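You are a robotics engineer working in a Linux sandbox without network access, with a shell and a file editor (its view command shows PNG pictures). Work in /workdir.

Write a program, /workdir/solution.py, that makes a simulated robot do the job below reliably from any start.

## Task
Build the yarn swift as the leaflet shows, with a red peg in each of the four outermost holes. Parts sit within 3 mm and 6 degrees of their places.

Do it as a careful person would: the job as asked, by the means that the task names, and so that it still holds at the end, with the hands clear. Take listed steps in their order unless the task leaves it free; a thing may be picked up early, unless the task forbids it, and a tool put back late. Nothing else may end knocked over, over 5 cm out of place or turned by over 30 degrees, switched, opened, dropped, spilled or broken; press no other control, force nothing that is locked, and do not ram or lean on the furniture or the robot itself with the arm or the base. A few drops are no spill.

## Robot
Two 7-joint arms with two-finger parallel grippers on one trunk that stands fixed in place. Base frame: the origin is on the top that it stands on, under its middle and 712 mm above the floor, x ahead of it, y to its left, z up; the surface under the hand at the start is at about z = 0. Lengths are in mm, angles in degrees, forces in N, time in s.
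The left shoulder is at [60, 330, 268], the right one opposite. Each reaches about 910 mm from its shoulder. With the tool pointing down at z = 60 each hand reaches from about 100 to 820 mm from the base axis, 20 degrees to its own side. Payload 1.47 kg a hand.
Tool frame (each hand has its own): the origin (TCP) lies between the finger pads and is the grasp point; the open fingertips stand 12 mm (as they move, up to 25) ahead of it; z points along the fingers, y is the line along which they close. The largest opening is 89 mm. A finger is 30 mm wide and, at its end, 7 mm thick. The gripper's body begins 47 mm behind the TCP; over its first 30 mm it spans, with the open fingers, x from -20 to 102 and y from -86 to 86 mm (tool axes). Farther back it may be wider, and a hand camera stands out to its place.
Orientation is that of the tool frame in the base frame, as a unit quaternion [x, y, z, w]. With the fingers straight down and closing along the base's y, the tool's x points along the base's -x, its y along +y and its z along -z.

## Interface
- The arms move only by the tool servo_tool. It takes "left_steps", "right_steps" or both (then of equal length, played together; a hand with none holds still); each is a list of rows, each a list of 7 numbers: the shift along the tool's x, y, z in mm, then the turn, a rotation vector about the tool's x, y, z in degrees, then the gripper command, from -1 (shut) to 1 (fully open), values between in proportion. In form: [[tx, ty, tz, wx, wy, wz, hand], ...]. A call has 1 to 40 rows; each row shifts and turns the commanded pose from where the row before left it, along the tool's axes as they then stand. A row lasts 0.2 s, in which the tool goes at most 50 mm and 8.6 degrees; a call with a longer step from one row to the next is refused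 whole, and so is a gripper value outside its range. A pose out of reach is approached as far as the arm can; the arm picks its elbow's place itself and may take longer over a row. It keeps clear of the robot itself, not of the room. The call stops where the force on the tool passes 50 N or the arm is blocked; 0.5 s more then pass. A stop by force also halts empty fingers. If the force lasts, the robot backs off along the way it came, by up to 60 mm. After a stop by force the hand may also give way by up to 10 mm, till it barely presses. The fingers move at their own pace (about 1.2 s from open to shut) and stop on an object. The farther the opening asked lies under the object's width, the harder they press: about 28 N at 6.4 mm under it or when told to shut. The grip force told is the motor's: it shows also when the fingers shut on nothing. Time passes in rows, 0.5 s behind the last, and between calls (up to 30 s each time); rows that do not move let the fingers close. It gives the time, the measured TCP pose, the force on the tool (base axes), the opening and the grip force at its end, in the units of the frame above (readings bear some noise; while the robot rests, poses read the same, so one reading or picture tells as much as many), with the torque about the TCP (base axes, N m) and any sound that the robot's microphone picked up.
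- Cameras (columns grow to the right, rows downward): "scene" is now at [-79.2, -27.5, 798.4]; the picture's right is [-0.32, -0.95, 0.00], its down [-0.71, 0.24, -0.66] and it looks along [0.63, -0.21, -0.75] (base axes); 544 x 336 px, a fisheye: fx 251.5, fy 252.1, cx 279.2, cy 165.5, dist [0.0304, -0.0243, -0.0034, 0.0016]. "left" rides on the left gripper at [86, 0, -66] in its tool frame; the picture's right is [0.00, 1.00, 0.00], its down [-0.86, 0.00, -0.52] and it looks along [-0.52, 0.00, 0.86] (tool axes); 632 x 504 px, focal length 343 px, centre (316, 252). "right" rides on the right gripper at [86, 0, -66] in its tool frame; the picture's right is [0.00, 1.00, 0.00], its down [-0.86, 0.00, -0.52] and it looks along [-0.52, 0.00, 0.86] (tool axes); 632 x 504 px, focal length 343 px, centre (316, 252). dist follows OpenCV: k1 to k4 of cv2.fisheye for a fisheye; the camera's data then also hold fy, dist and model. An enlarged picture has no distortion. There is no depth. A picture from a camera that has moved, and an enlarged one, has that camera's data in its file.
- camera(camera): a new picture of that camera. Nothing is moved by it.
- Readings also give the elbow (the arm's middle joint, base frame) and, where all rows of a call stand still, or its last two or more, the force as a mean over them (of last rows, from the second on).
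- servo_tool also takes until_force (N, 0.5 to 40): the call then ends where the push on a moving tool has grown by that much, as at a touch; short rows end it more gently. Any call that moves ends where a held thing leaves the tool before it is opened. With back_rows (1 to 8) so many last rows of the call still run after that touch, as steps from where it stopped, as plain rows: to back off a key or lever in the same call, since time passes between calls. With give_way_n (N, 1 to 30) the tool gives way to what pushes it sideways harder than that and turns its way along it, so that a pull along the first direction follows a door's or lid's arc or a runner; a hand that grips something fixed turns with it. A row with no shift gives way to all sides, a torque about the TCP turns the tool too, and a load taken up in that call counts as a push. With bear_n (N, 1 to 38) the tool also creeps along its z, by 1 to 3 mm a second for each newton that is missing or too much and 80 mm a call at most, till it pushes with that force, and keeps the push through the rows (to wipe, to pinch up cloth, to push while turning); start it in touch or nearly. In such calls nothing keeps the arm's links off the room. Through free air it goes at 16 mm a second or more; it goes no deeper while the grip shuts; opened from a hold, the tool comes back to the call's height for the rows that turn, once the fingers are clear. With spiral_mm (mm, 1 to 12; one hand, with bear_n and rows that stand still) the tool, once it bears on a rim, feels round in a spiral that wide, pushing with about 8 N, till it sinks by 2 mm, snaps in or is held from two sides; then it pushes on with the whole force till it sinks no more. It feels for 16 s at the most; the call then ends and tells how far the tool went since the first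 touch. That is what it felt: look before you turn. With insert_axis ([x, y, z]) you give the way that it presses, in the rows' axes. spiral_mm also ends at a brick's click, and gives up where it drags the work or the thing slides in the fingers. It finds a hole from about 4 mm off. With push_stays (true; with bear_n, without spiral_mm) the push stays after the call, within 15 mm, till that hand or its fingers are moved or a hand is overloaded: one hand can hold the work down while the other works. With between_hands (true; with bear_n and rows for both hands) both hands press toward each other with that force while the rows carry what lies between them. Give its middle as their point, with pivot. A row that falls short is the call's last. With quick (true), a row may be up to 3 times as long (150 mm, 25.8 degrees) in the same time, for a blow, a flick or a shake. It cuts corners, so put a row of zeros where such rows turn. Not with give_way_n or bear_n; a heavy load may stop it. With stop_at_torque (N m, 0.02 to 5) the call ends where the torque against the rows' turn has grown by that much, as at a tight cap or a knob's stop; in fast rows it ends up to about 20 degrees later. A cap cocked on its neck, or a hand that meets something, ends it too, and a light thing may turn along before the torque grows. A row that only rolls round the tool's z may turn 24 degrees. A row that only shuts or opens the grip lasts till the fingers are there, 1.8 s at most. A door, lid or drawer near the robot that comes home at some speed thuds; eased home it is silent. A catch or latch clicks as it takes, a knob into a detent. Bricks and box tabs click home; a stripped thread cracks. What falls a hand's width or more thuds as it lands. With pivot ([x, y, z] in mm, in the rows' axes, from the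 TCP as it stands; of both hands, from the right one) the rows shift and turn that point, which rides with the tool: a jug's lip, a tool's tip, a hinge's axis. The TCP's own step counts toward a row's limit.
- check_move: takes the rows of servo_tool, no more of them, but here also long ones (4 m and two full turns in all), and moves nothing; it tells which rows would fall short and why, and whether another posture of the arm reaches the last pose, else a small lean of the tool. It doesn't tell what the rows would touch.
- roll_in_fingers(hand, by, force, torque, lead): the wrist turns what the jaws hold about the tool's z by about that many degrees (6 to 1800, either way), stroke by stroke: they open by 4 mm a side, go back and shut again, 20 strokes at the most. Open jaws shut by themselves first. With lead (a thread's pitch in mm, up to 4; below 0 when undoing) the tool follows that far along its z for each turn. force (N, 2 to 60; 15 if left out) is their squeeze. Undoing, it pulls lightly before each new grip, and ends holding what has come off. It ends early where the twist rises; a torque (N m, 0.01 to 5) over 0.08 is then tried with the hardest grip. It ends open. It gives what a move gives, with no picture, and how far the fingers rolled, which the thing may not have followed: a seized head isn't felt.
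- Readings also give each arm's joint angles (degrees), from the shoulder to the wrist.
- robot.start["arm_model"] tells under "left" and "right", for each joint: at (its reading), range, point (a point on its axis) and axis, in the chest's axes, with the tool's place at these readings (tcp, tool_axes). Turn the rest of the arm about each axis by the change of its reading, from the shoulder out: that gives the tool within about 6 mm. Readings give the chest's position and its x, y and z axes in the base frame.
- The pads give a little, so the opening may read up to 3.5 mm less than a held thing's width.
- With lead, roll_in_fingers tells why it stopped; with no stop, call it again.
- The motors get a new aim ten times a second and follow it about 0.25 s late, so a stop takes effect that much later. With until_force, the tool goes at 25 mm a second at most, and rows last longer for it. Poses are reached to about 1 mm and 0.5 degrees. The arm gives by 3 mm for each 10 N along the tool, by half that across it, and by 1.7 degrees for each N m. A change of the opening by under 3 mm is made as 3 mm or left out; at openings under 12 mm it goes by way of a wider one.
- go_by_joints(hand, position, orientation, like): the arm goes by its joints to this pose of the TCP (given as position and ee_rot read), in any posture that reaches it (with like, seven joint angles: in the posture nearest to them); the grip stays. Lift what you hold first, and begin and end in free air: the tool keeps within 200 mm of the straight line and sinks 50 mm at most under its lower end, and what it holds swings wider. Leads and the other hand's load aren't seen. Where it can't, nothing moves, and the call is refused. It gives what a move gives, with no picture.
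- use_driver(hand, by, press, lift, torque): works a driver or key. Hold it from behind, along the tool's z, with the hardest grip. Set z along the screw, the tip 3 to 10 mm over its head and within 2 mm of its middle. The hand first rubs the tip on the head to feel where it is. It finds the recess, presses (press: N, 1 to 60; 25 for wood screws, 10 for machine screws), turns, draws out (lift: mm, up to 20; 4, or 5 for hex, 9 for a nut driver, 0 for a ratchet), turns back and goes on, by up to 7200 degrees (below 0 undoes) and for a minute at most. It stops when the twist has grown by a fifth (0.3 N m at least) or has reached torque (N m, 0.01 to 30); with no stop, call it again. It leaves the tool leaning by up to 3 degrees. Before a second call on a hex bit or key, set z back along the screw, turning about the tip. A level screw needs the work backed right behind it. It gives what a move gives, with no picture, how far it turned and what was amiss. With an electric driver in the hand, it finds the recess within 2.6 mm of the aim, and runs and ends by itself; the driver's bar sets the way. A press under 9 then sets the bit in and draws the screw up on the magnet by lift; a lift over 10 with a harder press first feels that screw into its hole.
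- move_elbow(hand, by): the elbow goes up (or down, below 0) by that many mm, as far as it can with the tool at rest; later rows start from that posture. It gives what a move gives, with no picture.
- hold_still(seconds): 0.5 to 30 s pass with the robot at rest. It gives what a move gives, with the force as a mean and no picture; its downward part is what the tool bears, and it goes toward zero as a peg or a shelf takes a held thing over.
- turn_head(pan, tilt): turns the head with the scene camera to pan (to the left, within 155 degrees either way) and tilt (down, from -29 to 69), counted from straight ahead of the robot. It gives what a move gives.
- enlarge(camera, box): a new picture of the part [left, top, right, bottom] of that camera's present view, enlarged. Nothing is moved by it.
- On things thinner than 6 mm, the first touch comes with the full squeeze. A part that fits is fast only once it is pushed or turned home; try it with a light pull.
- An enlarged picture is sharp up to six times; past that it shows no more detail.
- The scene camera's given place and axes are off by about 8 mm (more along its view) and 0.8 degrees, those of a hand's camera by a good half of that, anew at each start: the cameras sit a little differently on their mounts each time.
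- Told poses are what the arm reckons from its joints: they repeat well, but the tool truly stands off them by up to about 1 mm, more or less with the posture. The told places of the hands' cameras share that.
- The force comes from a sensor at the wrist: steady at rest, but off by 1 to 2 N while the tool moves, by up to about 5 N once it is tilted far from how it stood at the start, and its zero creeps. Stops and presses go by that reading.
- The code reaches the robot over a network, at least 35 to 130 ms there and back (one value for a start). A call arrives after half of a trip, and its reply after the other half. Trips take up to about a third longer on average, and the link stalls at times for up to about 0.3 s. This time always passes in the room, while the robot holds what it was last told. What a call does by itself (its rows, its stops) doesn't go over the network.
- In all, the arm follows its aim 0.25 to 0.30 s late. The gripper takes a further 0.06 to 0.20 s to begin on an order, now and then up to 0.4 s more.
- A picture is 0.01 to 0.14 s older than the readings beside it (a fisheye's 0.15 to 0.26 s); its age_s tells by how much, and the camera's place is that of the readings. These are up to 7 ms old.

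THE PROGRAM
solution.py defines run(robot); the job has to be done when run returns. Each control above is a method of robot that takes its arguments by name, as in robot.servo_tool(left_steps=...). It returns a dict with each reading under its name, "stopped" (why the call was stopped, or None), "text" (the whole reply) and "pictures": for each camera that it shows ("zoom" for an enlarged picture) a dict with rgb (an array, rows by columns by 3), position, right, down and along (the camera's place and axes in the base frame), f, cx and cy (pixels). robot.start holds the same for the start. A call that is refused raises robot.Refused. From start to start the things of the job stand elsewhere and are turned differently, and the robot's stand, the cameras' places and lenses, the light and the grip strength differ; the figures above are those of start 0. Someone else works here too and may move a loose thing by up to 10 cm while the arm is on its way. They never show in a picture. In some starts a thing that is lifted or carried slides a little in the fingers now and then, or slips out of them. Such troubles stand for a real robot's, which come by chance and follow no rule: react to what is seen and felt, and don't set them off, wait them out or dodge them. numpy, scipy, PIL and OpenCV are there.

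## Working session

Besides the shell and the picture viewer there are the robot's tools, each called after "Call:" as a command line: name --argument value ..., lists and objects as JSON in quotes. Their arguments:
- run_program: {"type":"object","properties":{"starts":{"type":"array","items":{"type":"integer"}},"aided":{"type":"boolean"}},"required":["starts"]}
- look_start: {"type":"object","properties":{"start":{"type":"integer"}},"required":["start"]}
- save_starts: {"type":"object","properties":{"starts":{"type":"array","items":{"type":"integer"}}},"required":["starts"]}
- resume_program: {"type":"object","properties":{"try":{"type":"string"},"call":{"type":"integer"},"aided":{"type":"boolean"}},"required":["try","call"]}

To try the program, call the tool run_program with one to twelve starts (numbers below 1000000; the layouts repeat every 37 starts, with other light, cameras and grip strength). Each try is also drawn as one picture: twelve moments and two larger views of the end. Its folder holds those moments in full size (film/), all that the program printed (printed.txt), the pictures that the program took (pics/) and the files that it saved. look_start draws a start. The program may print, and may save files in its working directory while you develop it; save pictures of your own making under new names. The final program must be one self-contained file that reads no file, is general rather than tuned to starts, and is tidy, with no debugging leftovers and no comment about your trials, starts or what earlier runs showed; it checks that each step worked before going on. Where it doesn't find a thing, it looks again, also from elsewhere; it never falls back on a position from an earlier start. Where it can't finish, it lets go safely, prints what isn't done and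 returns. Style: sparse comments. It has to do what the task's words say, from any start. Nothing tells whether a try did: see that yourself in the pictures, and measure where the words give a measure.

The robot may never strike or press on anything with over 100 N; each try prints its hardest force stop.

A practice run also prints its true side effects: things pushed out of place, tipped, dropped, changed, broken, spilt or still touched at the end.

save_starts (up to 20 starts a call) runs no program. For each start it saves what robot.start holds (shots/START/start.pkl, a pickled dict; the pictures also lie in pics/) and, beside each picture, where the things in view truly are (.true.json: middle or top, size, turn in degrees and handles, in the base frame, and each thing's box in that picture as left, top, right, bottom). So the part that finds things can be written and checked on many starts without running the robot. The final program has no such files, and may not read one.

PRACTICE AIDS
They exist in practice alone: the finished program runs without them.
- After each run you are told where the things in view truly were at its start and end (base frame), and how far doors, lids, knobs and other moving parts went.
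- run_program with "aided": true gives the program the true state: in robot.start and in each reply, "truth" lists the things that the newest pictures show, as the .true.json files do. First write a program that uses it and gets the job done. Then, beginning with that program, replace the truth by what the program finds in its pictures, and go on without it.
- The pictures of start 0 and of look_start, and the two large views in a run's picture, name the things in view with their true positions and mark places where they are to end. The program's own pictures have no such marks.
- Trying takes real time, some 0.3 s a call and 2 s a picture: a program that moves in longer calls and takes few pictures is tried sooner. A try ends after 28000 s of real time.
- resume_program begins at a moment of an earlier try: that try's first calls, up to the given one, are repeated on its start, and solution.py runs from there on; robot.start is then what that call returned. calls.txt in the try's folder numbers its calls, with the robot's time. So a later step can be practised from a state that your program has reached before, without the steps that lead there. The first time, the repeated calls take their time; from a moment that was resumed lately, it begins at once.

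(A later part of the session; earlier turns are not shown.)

Call:
run_program --starts '[0]' --aided true

```text
start 0: the program ran to its end; ended at 7 s after 12 calls; force stops 0; side effects: none; picture: runs/004_start0/film.png
truly, at the start (base frame, mm): swift cross foot middle [365.0, -140.0, 18.0], turned -90.0 degrees; swift collar middle [223.0, -325.0, 17.0], turned -18.0 degrees; plain swift arm middle [150.0, -205.0, 15.0], turned -90.0 degrees; teal swift arm middle [150.0, -595.0, 15.0], turned -90.0 degrees; swift peg middle [255.0, -630.0, 53.0], turned -90.0 degrees; swift peg middle [255.0, -715.0, 53.0], turned -90.0 degrees; swift peg middle [345.0, -630.0, 53.0], turned -90.0 degrees; swift peg middle [345.0, -715.0, 53.0], turned -90.0 degrees; jute pouch middle [635.0, -143.0, 310.0], turned -90.0 degrees; sealed crayon case middle [625.0, 87.0, 422.0], turned -90.0 degrees; twine roll middle [624.0, -383.0, 322.0], turned -90.0 degrees; twine roll middle [624.0, -383.0, 246.0], turned -90.0 degrees; paper towel roll middle [590.0, 383.0, 302.0], turned 90.0 degrees; yarn swift leaflet middle [510.0, -400.0, 133.0], turned -90.0 degrees
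truly, at the end (base frame, mm): swift cross foot middle [365.0, -140.0, 18.0], turned -90.0 degrees; swift spindle middle [255.0, -100.0, 50.0], turned -90.0 degrees; swift collar middle [223.0, -325.0, 17.0], turned -18.0 degrees; plain swift arm middle [150.0, -205.0, 15.0], turned -90.0 degrees; teal swift arm middle [150.0, -595.0, 15.0], turned -90.0 degrees; swift peg middle [255.0, -630.0, 53.0], turned -90.0 degrees; swift peg middle [255.0, -715.0, 53.0], turned -90.0 degrees; swift peg middle [345.0, -630.0, 53.0], turned -90.0 degrees; swift peg middle [345.0, -715.0, 53.0], turned -90.0 degrees; swift bottom foot middle [285.0, -400.0, 18.0], turned -90.0 degrees; swift project board middle [265.0, -400.0, 14.0], turned -90.0 degrees; yarn swift leaflet middle [510.0, -400.0, 133.0], turned -90.0 degrees; jute pouch middle [635.0, -143.0, 310.0], turned -90.0 degrees; twine roll middle [624.0, -383.0, 322.0], turned -90.0 degrees; big clear tub middle [624.0, -447.0, 296.0], turned -90.0 degrees; twine roll middle [624.0, -447.0, 322.0], turned -90.0 degrees
entre': [345.0, -630.0, 53.0], 'size': [22.0, 22.0, 92.0], 'yaw': -90.0, 'tilt': 0, 'foot_top_z': [7.0, 99.0]}, {'name': 'swift peg', 'centre': [345.0, -715.0, 53.0], 'size': [22.0, 22.0, 92.0], 'yaw': -90.0, 'tilt': 0, 'foot_top_z': [7.0, 99.0]}, {'name': 'swift bottom foot', 'centre': [285.0, -400.0, 18.0], 'size': [220.0, 40.0, 24.0], 'yaw': -90.0, 'tilt': 0, 'foot_top_z': [6.0, 30.0]}, {'name': 'swift project board', 'centre': [265.0, -400.0, 14.0], 'size': [760.0, 280.0, 28.0], 'yaw': -90.0, 'tilt': 0, 'foot_top_z': [0.0, 28.0]}, {'name': 'yarn swift leaflet', 'centre': [510.0, -400.0, 133.0], 'size': [420.0, 193.0, 265.0], 'yaw': -90.0, 'tilt': 0, 'foot_top_z': [0.0, 265.0]}, {'name': 'felt pen',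 'centre': [612.0, -145.0, 302.0], 'size': [10.0, 9.0, 158.0], 'yaw': 50.0, 'tilt': 8, 'foot_top_z': [223.0, 381.0]}, {'name': 'jute pouch', 'centre': [635.0, -143.0, 310.0], 'size': [98.0, 72.0, 182.0], 'yaw': -90.0, 'tilt': 2, 'foot_top_z': [218.0, 402.0]}, {'name': 'twine roll', 'centre': [624.0, -383.0, 322.0], 'size': [60.0, 57.0, 76.0], 'yaw': -90.0, 'tilt': 0, 'foot_top_z': [284.0, 360.0]}, {'name': 'big clear tub', 'centre': [624.0, -447.0, 296.0], 'size': [204.0, 85.0, 183.0], 'yaw': -90.0, 'tilt': 0, 'foot_top_z': [204.0, 387.0]}]
t: 7.2
left_position: [280.3, -80.0, 285.1]
left_ee_rot: [0.002, 1.0, 0.0, 0.0]
left_contact_force: [0.2, -0.1, -0.1]
left_torque: [0.02, 0.03, 0.0]
left_opening: 88.7
left_gripper_force: 0.0
left_joint angles: [34.5, -2.8, 26.6, 110.3, 1.3, 72.2, -119.5]
left_elbow: [74.0, 291.9, 563.1]
right_position: [250.1, -399.7, 299.9]
right_ee_rot: [0.0, 1.0, 0.002, -0.001]
right_contact_force: [0.0, -0.2, 0.1]
right_torque: [0.02, 0.0, -0.01]
right_opening: 88.7
right_gripper_force: 0.0
right_joint angles: [-55.9, -62.0, 19.8, 146.3, 17.5, 94.2, 135.0]
right_elbow: [-57.0, -125.1, 449.0]
left joints allow a turn about the tool's z of: [50.0, -290.0]
chest position: [-0.1, 0.0, 268.1]
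chest axes: [[1.0, 0.0, 0.0], [0.0, 1.0, 0.0], [0.0, 0.0, 1.0]]
head pan, tilt: [-32.1, 45.0]
dict_keys(['stopped', 'text', 't', 'left_position', 'left_ee_rot', 'left_contact_force', 'left_torque', 'left_opening', 'left_gripper_force', 'left_joint angles', 'left_elbow', 'right_position', 'right_ee_rot', 'right_contact_force', 'right_torque', 'right_opening', 'right_gripper_force', 'right_joint angles', 'right_elbow', "left joints allow a turn about the tool's z of", 'chest position', 'chest axes', 'head pan, tilt', 'truth', 'pictures']) dict_keys([])
```

```bash
cd /workdir; ls -R runs/004_start0; cat runs/004_start0/calls.txt; cut -c1-400 runs/004_start0/printed.txt | head -70
```

```text
runs/004_start0:
calls.txt
film
film.png
pics
printed.txt
solution.py

runs/004_start0/film:
00_0s.png
01_0s.png
02_1s.png
03_1s.png
04_1s.png
05_1s.png
06_7s.png
07_7s.png
08_7s.png
09_7s.png
10_7s.png
11_7s.png

runs/004_start0/pics:
000_left.json
000_left.png
000_right.json
000_right.png
000_scene.json
000_scene.png
002_scene.json
002_scene.png
003_zoom.json
003_zoom.png
004_zoom.json
004_zoom.png
005_zoom.json
005_zoom.png
006_zoom.json
006_zoom.png
007_zoom.json
007_zoom.png
009_right.json
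009_right.png
011_left.json
011_left.png
1 1.2 s turn_head
2 1.3 s camera
3 1.4 s enlarge
4 1.5 s enlarge
5 1.6 s enlarge
6 1.7 s enlarge
7 1.8 s enlarge
8 3.5 s go_by_joints
9 3.6 s camera
10 5.5 s go_by_joints
11 5.6 s camera
12 7.2 s servo_tool
[{'name': 'swift cross foot', 'centre': [365.0, -140.0, 18.0], 'size': [220.0, 40.0, 24.0], 'yaw': -90.0, 'tilt': 0, 'foot_top_z': [6.0, 30.0]}, {'name': 'swift collar', 'centre': [223.0, -325.0, 17.0], 'size': [40.0, 40.0, 22.0], 'yaw': -18.0, 'tilt': 0, 'foot_top_z': [6.0, 28.0]}, {'name': 'plain swift arm', 'centre': [150.0, -205.0, 15.0], 'size': [360.0, 32.0, 18.0], 'yaw': -90.0, 'tilt': 0, '
t: 1.2
left_position: [462.4, -21.0, 292.4]
left_ee_rot: [0.0, 1.0, 0.0, 0.0]
left_contact_force: [0.0, 0.0, 0.1]
left_torque: [0.0, 0.0, 0.0]
left_opening: 88.7
left_gripper_force: 0.1
left_joint angles: [25.4, 11.4, 17.6, 92.9, -3.5, 76.2, -136.4]
left_elbow: [150.0, 269.9, 545.0]
right_position: [68.3, -730.6, 250.6]
right_ee_rot: [0.001, 1.0, 0.0, 0.0]
right_contact_force: [-0.1, -0.1, 0.1]
right_torque: [0.02, -0.02, 0.0]
right_opening: 88.7
right_gripper_force: 0.0
right_joint angles: [-89.4, -14.0, 0.5, 127.8, 0.2, 66.2, 91.1]
right_elbow: [60.0, -310.0, 564.9]
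chest position: [-0.1, 0.0, 268.1]
chest axes: [[1.0, 0.0, 0.0], [0.0, 1.0, 0.0], [0.0, 0.0, 1.0]]
head pan, tilt: [-32.1, 45.0]
dict_keys(['stopped', 'text', 't', 'left_position', 'left_ee_rot', 'left_contact_force', 'left_torque', 'left_opening', 'left_gripper_force', 'left_joint angles', 'left_elbow', 'right_position', 'right_ee_rot', 'right_contact_force', 'right_torque', 'right_opening', 'right_gripper_force', 'right_joint angles', 'right_elbow', 'chest position', 'chest axes', 'head pan, tilt', 'truth', 'pictures']) d
taken
[{'name': 'swift cross foot', 'centre': [365.0, -140.0, 18.0], 'size': [220.0, 40.0, 24.0], 'yaw': -90.0, 'tilt': 0, 'foot_top_z': [6.0, 30.0]}, {'name': 'swift spindle', 'centre': [255.0, -100.0, 50.0], 'size': [12.0, 12.0, 88.0], 'yaw': -90.0, 'tilt': 0, 'foot_top_z': [6.0, 94.0]}, {'name': 'swift collar', 'centre': [223.0, -325.0, 17.0], 'size': [40.0, 40.0, 22.0], 'yaw': -18.0, 'tilt': 0, 'foo
3.22 times; it has an f, cx and cy of its own (544, 544, 3)
t: 3.5
left_position: [462.4, -20.8, 292.3]
left_ee_rot: [0.0, 1.0, 0.0, 0.0]
left_contact_force: [0.0, 0.0, 0.0]
left_torque: [0.0, 0.0, 0.01]
left_opening: 88.7
left_gripper_force: 0.1
left_joint angles: [25.4, 11.4, 17.6, 93.0, -3.5, 76.2, -136.4]
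left_elbow: [150.0, 269.9, 545.0]
right_position: [250.1, -399.7, 299.9]
right_ee_rot: [0.0, 1.0, -0.001, -0.001]
right_contact_force: [0.1, -0.2, 0.4]
right_torque: [0.05, 0.01, 0.01]
right_opening: 88.7
right_gripper_force: 0.0
right_joint angles: [-55.9, -62.2, 19.9, 146.4, 17.4, 94.1, 135.0]
right_elbow: [-58.1, -124.1, 448.1]
chest position: [-0.1, 0.1, 268.1]
chest axes: [[1.0, 0.0, 0.0], [0.0, 1.0, 0.0], [0.0, 0.0, 1.0]]
head pan, tilt: [-32.1, 45.0]
[{'name': 'swift cross foot', 'centre': [365.0, -140.0, 18.0], 'size': [220.0, 40.0, 24.0], 'yaw': -90.0, 'tilt': 0, 'foot_top_z': [6.0, 30.0]}, {'name': 'swift spindle', 'centre': [255.0, -100.0, 50.0], 'size': [12.0, 12.0, 88.0], 'yaw': -90.0, 'tilt': 0, 'foot_top_z': [6.0, 94.0]}, {'name': 'swift collar', 'centre': [223.0, -325.0, 17.0], 'size': [40.0, 40.0, 22.0], 'yaw': -18.0, 'tilt': 0, 'foo
[{'name': 'swift cross foot', 'centre': [365.0, -140.0, 18.0], 'size': [220.0, 40.0, 24.0], 'yaw': -90.0, 'tilt': 0, 'foot_top_z': [6.0, 30.0]}, {'name': 'swift spindle', 'centre': [255.0, -100.0, 50.0], 'size': [12.0, 12.0, 88.0], 'yaw': -90.0, 'tilt': 0, 'foot_top_z': [6.0, 94.0]}, {'name': 'swift collar', 'centre': [223.0, -325.0, 17.0], 'size': [40.0, 40.0, 22.0], 'yaw': -18.0, 'tilt': 0, 'foo
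t: 7.2
left_position: [280.3, -80.0, 285.1]
left_ee_rot: [0.002, 1.0, 0.0, 0.0]
left_contact_force: [0.2, -0.1, -0.1]
left_torque: [0.02, 0.03, 0.0]
left_opening: 88.7
left_gripper_force: 0.0
left_joint angles: [34.5, -2.8, 26.6, 110.3, 1.3, 72.2, -119.5]
left_elbow: [74.0, 291.9, 563.1]
right_position: [250.1, -399.7, 299.9]
right_ee_rot: [0.0, 1.0, 0.002, -0.001]
right_contact_force: [0.0, -0.2, 0.1]
right_torque: [0.02, 0.0, -0.01]
right_opening: 88.7
right_gripper_force: 0.0
right_joint angles: [-55.9, -62.0, 19.8, 146.3, 17.5, 94.2, 135.0]
right_elbow: [-57.0, -125.1, 449.0]
left joints allow a turn about the tool's z of: [50.0, -290.0]
chest position: [-0.1, 0.0, 268.1]
chest axes: [[1.0, 0.0, 0.0], [0.0, 1.0, 0.0], [0.0, 0.0, 1.0]]
head pan, tilt: [-32.1, 45.0]
dict_keys(['stopped', 'text', 't', 'left_position', 'left_ee_rot', 'left_contact_force', 'left_torque', 'left_opening', 'left_gripper_force', 'left_joint angles', 'left_elbow', 'right_position', 'right_ee_rot', 'right_contact_force', 'right_torque', 'right_opening', 'right_gripper_force', 'right_joint angles', 'right_elbow', "left joints allow a turn about the tool's z of", 'chest position', 'ches
```

View /workdir/runs/004_start0/film.png

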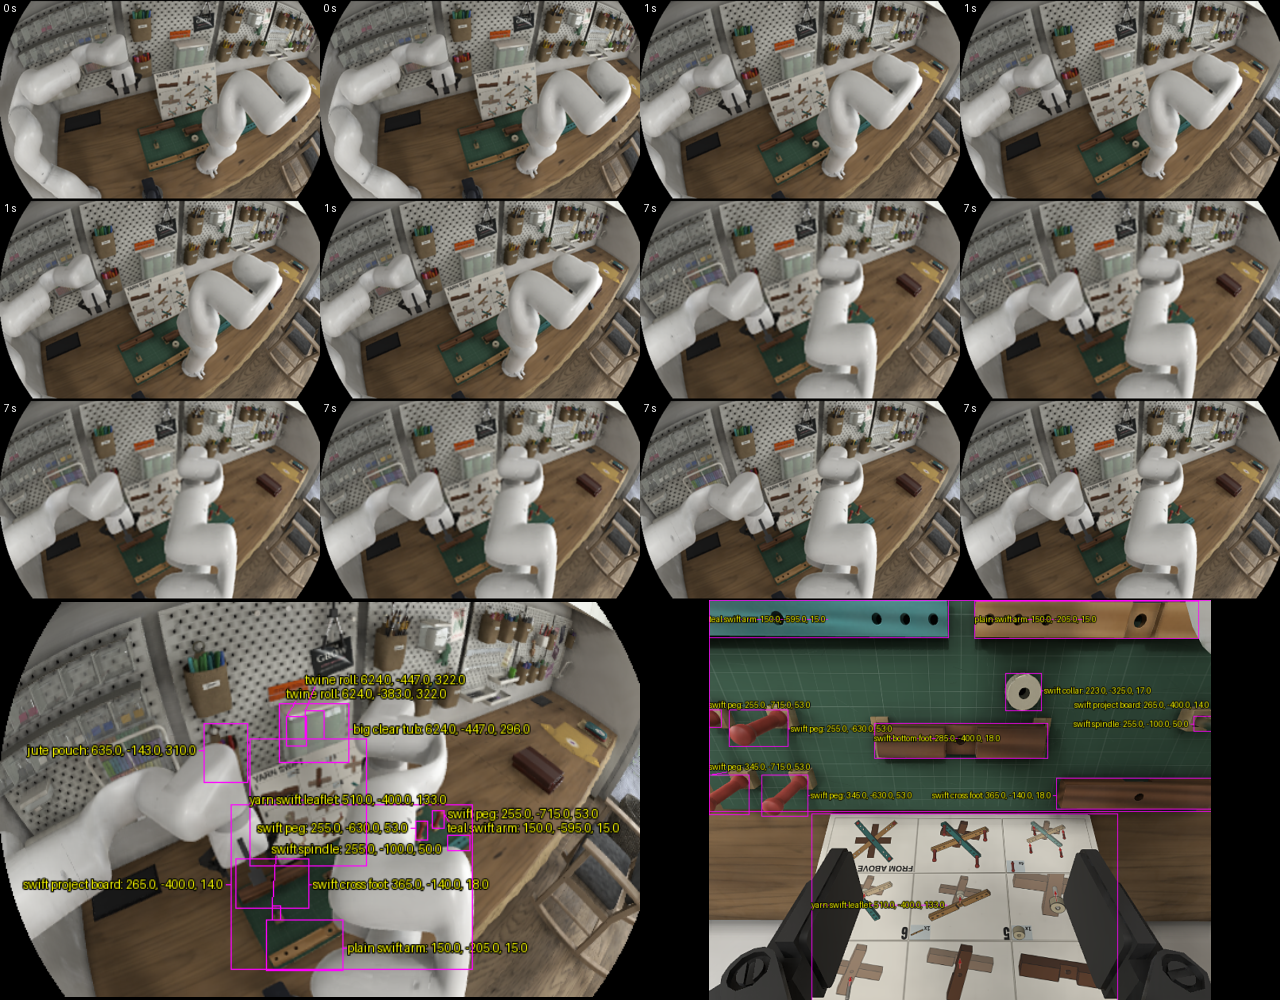

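View /workdir/runs/004_start0/pics/003_zoom.png

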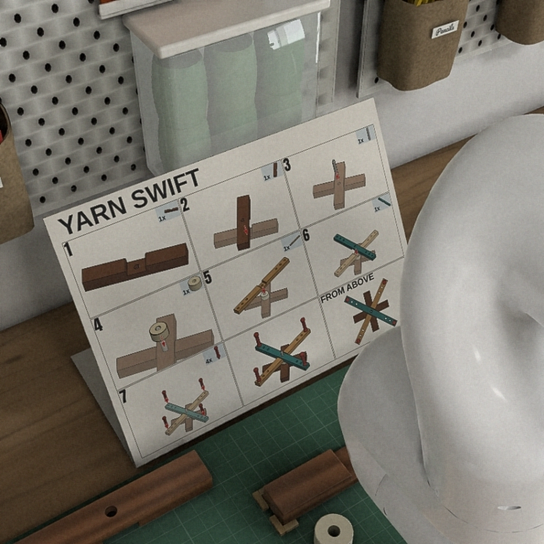

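View /workdir/runs/004_start0/pics/009_right.png

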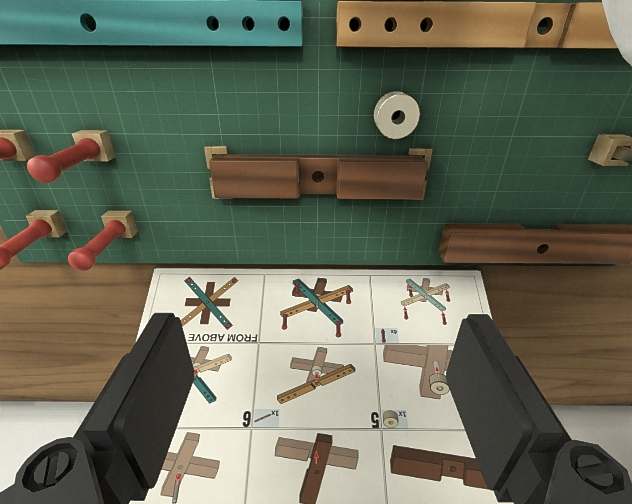

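View /workdir/runs/004_start0/pics/011_left.png

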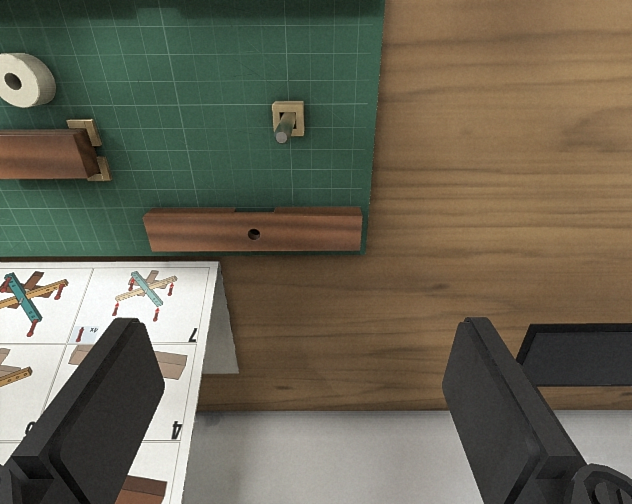

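```bash
cd /workdir; cat > solution.py <<'E'
import numpy as np, pickle
from scipy.spatial.transform import Rotation as Rot
from PIL import Image

def proj(p, X):
    d = np.array(X,float)-p['position']
    return np.array([p['cx']+p['f']*d@p['right']/(d@p['along']), p['cy']+p['f']*d@p['down']/(d@p['along'])])
def zoom(robot, cam, p, X, half):
    u,v = proj(p,X)
    u=np.clip(u,half,632-half); v=np.clip(v,half,504-half)
    r=robot.enlarge(camera=cam, box=[int(u-half),int(v-half),int(u+half),int(v+half)])
    z=r['pictures']['zoom']
    print(r['text'], z['rgb'].shape, {k:v for k,v in z.items() if k!='rgb'})
def run(robot):
    r = robot.go_by_joints(hand='right', position=[330,-400,300], orientation=[0,1,0,0])
    R=(Rot.from_euler('y',-20,degrees=True)*Rot.from_quat([0,1,0,0]))
    r = robot.go_by_joints(hand='right', position=[330,-400,310], orientation=list(R.as_quat()))
    p = robot.camera(camera='right')['pictures']['right']
    for z,x in ((200,500),(125,465),(45,432)):
        for y in (-265,-400,-535):
            zoom(robot,'right',p,[x,y,z],90 if z>150 else 75)
    r = robot.go_by_joints(hand='right', position=[200,-400,200], orientation=[0,1,0,0])
    p = robot.camera(camera='right')['pictures']['right']
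    for X in ([285,-400,18],[285,-300,18],[285,-500,18],[223,-325,17]):
        zoom(robot,'right',p,X,60)
    r = robot.go_by_joints(hand='right', position=[60,-620,150], orientation=[0,1,0,0])
    p = robot.camera(camera='right')['pictures']['right']
    for X in ([150,-595,18],[150,-740,18],[255,-630,40]):
        zoom(robot,'right',p,X,70)
    r = robot.go_by_joints(hand='left', position=[150,-100,170], orientation=[0,1,0,0])
    p = robot.camera(camera='left')['pictures']['left']
    for X in ([150,-205,18],[150,-60,18],[255,-100,40],[365,-140,18]):
        zoom(robot,'left',p,X,70)
E
```

```text
(no output)
```

Call:
run_program --starts '[0]' --aided true

```text
start 0: the program crashed; ended at 5 s after 13 calls; force stops 0; side effects: none; picture: runs/005_start0/film.png
truly, at the start (base frame, mm): swift cross foot middle [365.0, -140.0, 18.0], turned -90.0 degrees; swift collar middle [223.0, -325.0, 17.0], turned -18.0 degrees; plain swift arm middle [150.0, -205.0, 15.0], turned -90.0 degrees; teal swift arm middle [150.0, -595.0, 15.0], turned -90.0 degrees; swift peg middle [255.0, -630.0, 53.0], turned -90.0 degrees; swift peg middle [255.0, -715.0, 53.0], turned -90.0 degrees; swift peg middle [345.0, -630.0, 53.0], turned -90.0 degrees; swift peg middle [345.0, -715.0, 53.0], turned -90.0 degrees; jute pouch middle [635.0, -143.0, 310.0], turned -90.0 degrees; sealed crayon case middle [625.0, 87.0, 422.0], turned -90.0 degrees; twine roll middle [624.0, -383.0, 322.0], turned -90.0 degrees; twine roll middle [624.0, -383.0, 246.0], turned -90.0 degrees; paper towel roll middle [590.0, 383.0, 302.0], turned 90.0 degrees; yarn swift leaflet middle [510.0, -400.0, 133.0], turned -90.0 degrees
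truly, at the end (base frame, mm): swift cross foot middle [365.0, -140.0, 18.0], turned -90.0 degrees; plain swift arm middle [150.0, -205.0, 15.0], turned -90.0 degrees; teal swift arm middle [150.0, -595.0, 15.0], turned -90.0 degrees; swift peg middle [255.0, -630.0, 53.0], turned -90.0 degrees; swift peg middle [255.0, -715.0, 53.0], turned -90.0 degrees; swift peg middle [345.0, -630.0, 53.0], turned -90.0 degrees; jute pouch middle [635.0, -143.0, 310.0], turned -90.0 degrees; sealed crayon case middle [625.0, 87.0, 422.0], turned -90.0 degrees; yarn swift leaflet middle [510.0, -400.0, 133.0], turned -90.0 degrees; twine roll middle [624.0, -383.0, 322.0], turned -90.0 degrees; swift bottom foot middle [285.0, -400.0, 18.0], turned -90.0 degrees; twine roll middle [624.0, -447.0, 322.0], turned -90.0 degrees; big clear tub middle [624.0, -447.0, 296.0], turned -90.0 degrees; twine roll middle [624.0, -383.0, 246.0], turned -90.0 degrees; twine roll middle [624.0, -447.0, 246.0], turned -90.0 degrees; big tub lid middle [624.0, -447.0, 394.0], turned -90.0 degrees
ay([0.6294, 0.0021, 0.7771]), 'along': array([ 0.7771, -0.0032, -0.6294]), 'f': 959.9, 'cx': 741.6, 'cy': 58.8, 'age_s': 0.034}
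3.36 times; it has an f, cx and cy of its own (504, 632, 3) {'position': array([ 225.3, -400. ,  342.7]), 'right': array([ 0.0013,  1.    , -0.0037]), 'down': array([0.6294, 0.002 , 0.7771]), 'along': array([ 0.7771, -0.0032, -0.6294]), 'f': 1151.8, 'cx': -167.8, 'cy': 319.2, 'age_s': 0.047}
3.36 times; it has an f, cx and cy of its own (504, 632, 3) {'position': array([ 225.3, -400.1,  342.7]), 'right': array([ 0.0013,  1.    , -0.0037]), 'down': array([0.6294, 0.002 , 0.7771]), 'along': array([ 0.7771, -0.0033, -0.6294]), 'f': 1151.8, 'cx': 312.6, 'cy': 319.2, 'age_s': 0.038}
3.36 times; it has an f, cx and cy of its own (504, 632, 3) {'position': array([ 225.3, -400.1,  342.7]), 'right': array([ 0.0014,  1.    , -0.0036]), 'down': array([0.6294, 0.0019, 0.7771]), 'along': array([ 0.7771, -0.0033, -0.6294]), 'f': 1151.8, 'cx': 793.1, 'cy': 319.2, 'age_s': 0.028}
3.36 times; it has an f, cx and cy of its own (504, 632, 3) {'position': array([ 225.3, -400.1,  342.7]), 'right': array([ 0.0014,  1.    , -0.0036]), 'down': array([0.6294, 0.0019, 0.7771]), 'along': array([ 0.7771, -0.0033, -0.6294]), 'f': 1151.8, 'cx': -134.2, 'cy': 588.0, 'age_s': 0.042}
3.36 times; it has an f, cx and cy of its own (504, 632, 3) {'position': array([ 225.3, -400.1,  342.7]), 'right': array([ 0.0014,  1.    , -0.0036]), 'down': array([0.6294, 0.0019, 0.7771]), 'along': array([ 0.7771, -0.0032, -0.6294]), 'f': 1151.8, 'cx': 312.6, 'cy': 588.0, 'age_s': 0.032}
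3.36 times; it has an f, cx and cy of its own (504, 632, 3) {'position': array([ 225.3, -400.1,  342.7]), 'right': array([ 0.0014,  1.    , -0.0036]), 'down': array([0.6294, 0.0019, 0.7771]), 'along': array([ 0.7771, -0.0032, -0.6294]), 'f': 1151.8, 'cx': 759.5, 'cy': 588.0, 'age_s': 0.023}
Traceback (most recent call last):
  File "solution.py", line 22, in run
    r = robot.go_by_joints(hand='right', position=[200,-400,200], orientation=[0,1,0,0])
Refused: it found no way there; nothing moved
```

```bash
cd /workdir; cat > mont.py <<'E'
import sys
from PIL import Image, ImageDraw
def mont(files,out,cols=3,rot=0,scale=1.0):
    ims=[Image.open(f).convert('RGB') for f in files]
    if rot: ims=[i.rotate(rot) for i in ims]
    ims=[i.resize((int(i.width*scale),int(i.height*scale)),Image.LANCZOS) for i in ims]
    w=max(i.width for i in ims);h=max(i.height for i in ims)
    M=Image.new('RGB',(w*cols,h*((len(ims)+cols-1)//cols)))
    for k,i in enumerate(ims):
        ImageDraw.Draw(i).text((3,3),'/'.join(files[k].split('/')[-3:]),fill=(255,255,0))
        M.paste(i,((k%cols)*w,(k//cols)*h))
    M.save(out)
if __name__=='__main__':
    mont(sys.argv[5:],sys.argv[1],int(sys.argv[2]),int(sys.argv[3]),float(sys.argv[4]))
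E
ls runs/005_start0/pics; python3 mont.py pics/a.png 3 180 1 runs/005_start0/pics/*zoom.png
```

```text
000_left.json
000_left.png
000_right.json
000_right.png
000_scene.json
000_scene.png
003_right.json
003_right.png
004_zoom.json
004_zoom.png
005_zoom.json
005_zoom.png
006_zoom.json
006_zoom.png
007_zoom.json
007_zoom.png
008_zoom.json
008_zoom.png
009_zoom.json
009_zoom.png
010_zoom.json
010_zoom.png
011_zoom.json
011_zoom.png
013_zoom.json
013_zoom.png
```

View /workdir/pics/a.png

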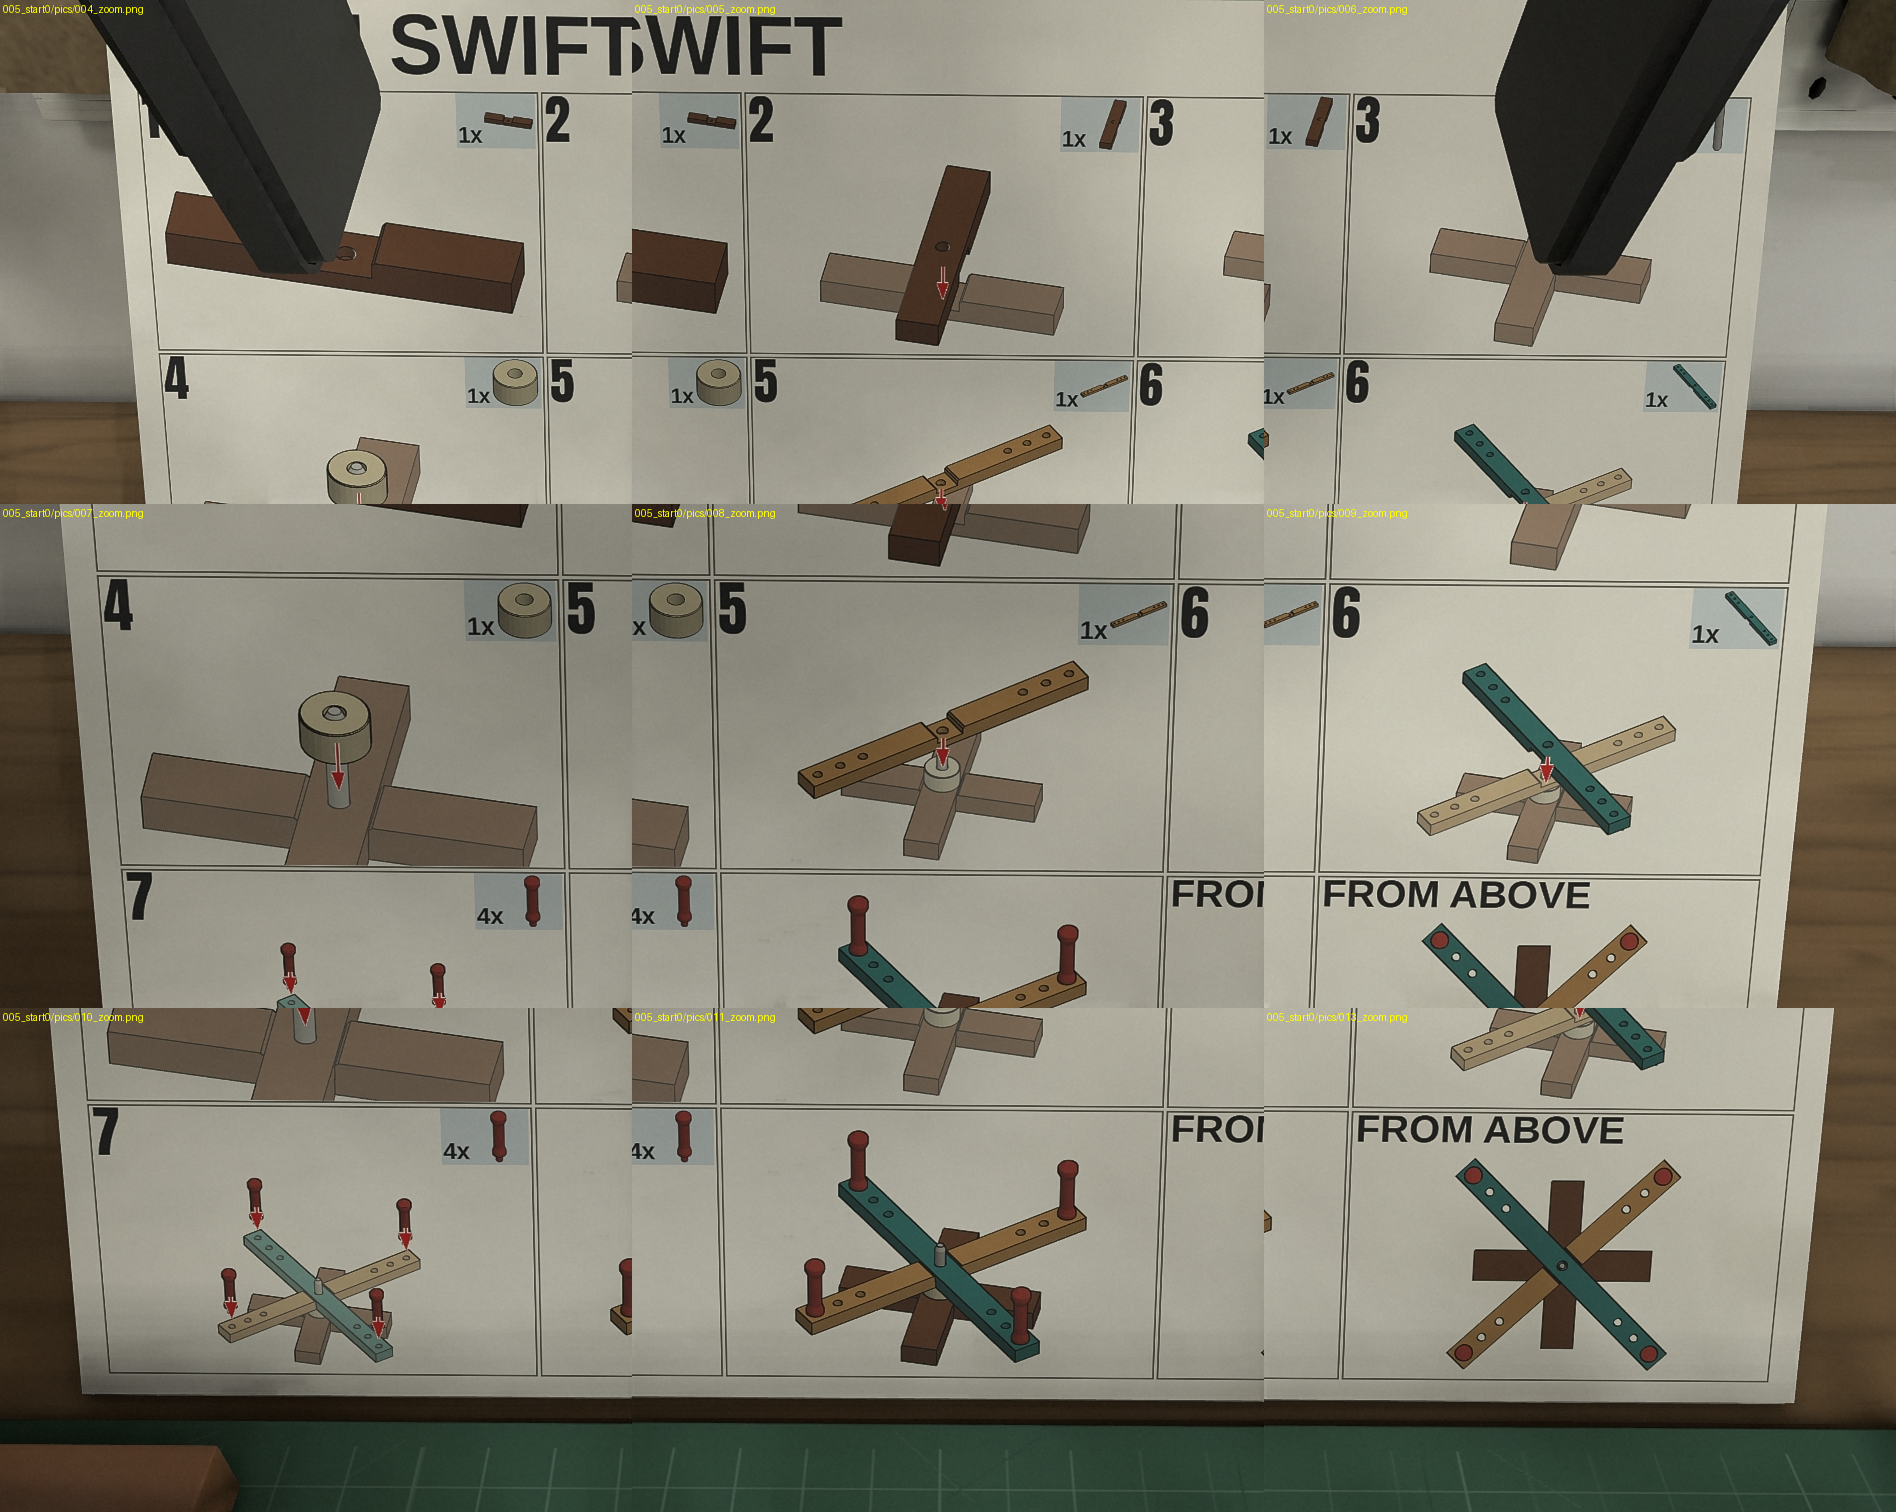

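```bash
cd /workdir; python3 mont.py pics/a.png 4 0 0.85 $(for s in 2 3 5 7 10 12 14 16 19 22 26 30; do echo shots/$s/pics/000_scene.png; done); python3 mont.py pics/b.png 4 0 0.6 $(for s in 2 3 5 7 10 12 14 16 17 22 26 28; do echo shots/$s/pics/000_right.png; done); python3 -c "
import pickle
for s in range(0,37,3):
    d=pickle.load(open(f'shots/{s}/start.pkl','rb'))
    P=d['pictures']
    print(s,[ (c,p['f'],p['cx'],p['cy'],p['rgb'].shape[:2],p.get('dist')) for c,p in P.items()], P['scene']['position'], d['arm_model']['left']['point'][0],d['arm_model']['right']['point'][0])
"
```

```text
0 [('scene', 251.5, 279.2, 165.5, (336, 544), array([ 0.0304, -0.0243, -0.0034,  0.0016])), ('right', 342.8, 316.0, 252.0, (504, 632), None), ('left', 342.8, 316.0, 252.0, (504, 632), None)] [-79.2 -27.5 798.4] [60.0, 330.0, 0.0] [60.0, -330.0, 0.0]
3 [('scene', 251.5, 279.2, 165.5, (336, 544), array([ 0.0304, -0.0243, -0.0034,  0.0016])), ('right', 342.8, 316.0, 252.0, (504, 632), None), ('left', 342.8, 316.0, 252.0, (504, 632), None)] [-100.9  -53.9  791.2] [60.0, 330.0, 0.0] [60.0, -330.0, 0.0]
6 [('scene', 251.5, 279.2, 165.5, (336, 544), array([ 0.0304, -0.0243, -0.0034,  0.0016])), ('right', 342.8, 316.0, 252.0, (504, 632), None), ('left', 342.8, 316.0, 252.0, (504, 632), None)] [-102.8  -17.   772.4] [60.0, 330.0, 0.0] [60.0, -330.0, 0.0]
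9 [('scene', 251.5, 279.2, 165.5, (336, 544), array([ 0.0304, -0.0243, -0.0034,  0.0016])), ('right', 342.8, 316.0, 252.0, (504, 632), None), ('left', 342.8, 316.0, 252.0, (504, 632), None)] [-116.5  -41.   772.4] [60.0, 330.0, 0.0] [60.0, -330.0, 0.0]
12 [('scene', 251.5, 279.2, 165.5, (336, 544), array([ 0.0304, -0.0243, -0.0034,  0.0016])), ('right', 342.8, 316.0, 252.0, (504, 632), None), ('left', 342.8, 316.0, 252.0, (504, 632), None)] [-110.5  -33.3  772.4] [60.0, 330.0, 0.0] [60.0, -330.0, 0.0]
15 [('scene', 251.5, 279.2, 165.5, (336, 544), array([ 0.0304, -0.0243, -0.0034,  0.0016])), ('right', 342.8, 316.0, 252.0, (504, 632), None), ('left', 342.8, 316.0, 252.0, (504, 632), None)] [-100.7  -26.6  776.4] [60.0, 330.0, 0.0] [60.0, -330.0, 0.0]
18 [('scene', 251.5, 279.2, 165.5, (336, 544), array([ 0.0304, -0.0243, -0.0034,  0.0016])), ('right', 342.8, 316.0, 252.0, (504, 632), None), ('left', 342.8, 316.0, 252.0, (504, 632), None)] [-107.8  -28.9  772.4] [60.0, 330.0, 0.0] [60.0, -330.0, 0.0]
21 [('scene', 251.5, 279.2, 165.5, (336, 544), array([ 0.0304, -0.0243, -0.0034,  0.0016])), ('right', 342.8, 316.0, 252.0, (504, 632), None), ('left', 342.8, 316.0, 252.0, (504, 632), None)] [-112.8  -36.6  772.4] [60.0, 330.0, 0.0] [60.0, -330.0, 0.0]
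24 [('scene', 251.5, 279.2, 165.5, (336, 544), array([ 0.0304, -0.0243, -0.0034,  0.0016])), ('right', 342.8, 316.0, 252.0, (504, 632), None), ('left', 342.8, 316.0, 252.0, (504, 632), None)] [-110.   -48.   780.1] [60.0, 330.0, 0.0] [60.0, -330.0, 0.0]
27 [('scene', 251.5, 279.2, 165.5, (336, 544), array([ 0.0304, -0.0243, -0.0034,  0.0016])), ('right', 342.8, 316.0, 252.0, (504, 632), None), ('left', 342.8, 316.0, 252.0, (504, 632), None)] [-90.6 -11.9 781. ] [60.0, 330.0, 0.0] [60.0, -330.0, 0.0]
30 [('scene', 251.5, 279.2, 165.5, (336, 544), array([ 0.0304, -0.0243, -0.0034,  0.0016])), ('right', 342.8, 316.0, 252.0, (504, 632), None), ('left', 342.8, 316.0, 252.0, (504, 632), None)] [-104.3  -46.   782.8] [60.0, 330.0, 0.0] [60.0, -330.0, 0.0]
33 [('scene', 251.5, 279.2, 165.5, (336, 544), array([ 0.0304, -0.0243, -0.0034,  0.0016])), ('right', 342.8, 316.0, 252.0, (504, 632), None), ('left', 342.8, 316.0, 252.0, (504, 632), None)] [-84.8 -52.3 808.7] [60.0, 330.0, 0.0] [60.0, -330.0, 0.0]
36 [('scene', 251.5, 279.2, 165.5, (336, 544), array([ 0.0304, -0.0243, -0.0034,  0.0016])), ('right', 342.8, 316.0, 252.0, (504, 632), None), ('left', 342.8, 316.0, 252.0, (504, 632), None)] [-113.1  -71.2  798.3] [60.0, 330.0, 0.0] [60.0, -330.0, 0.0]
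```

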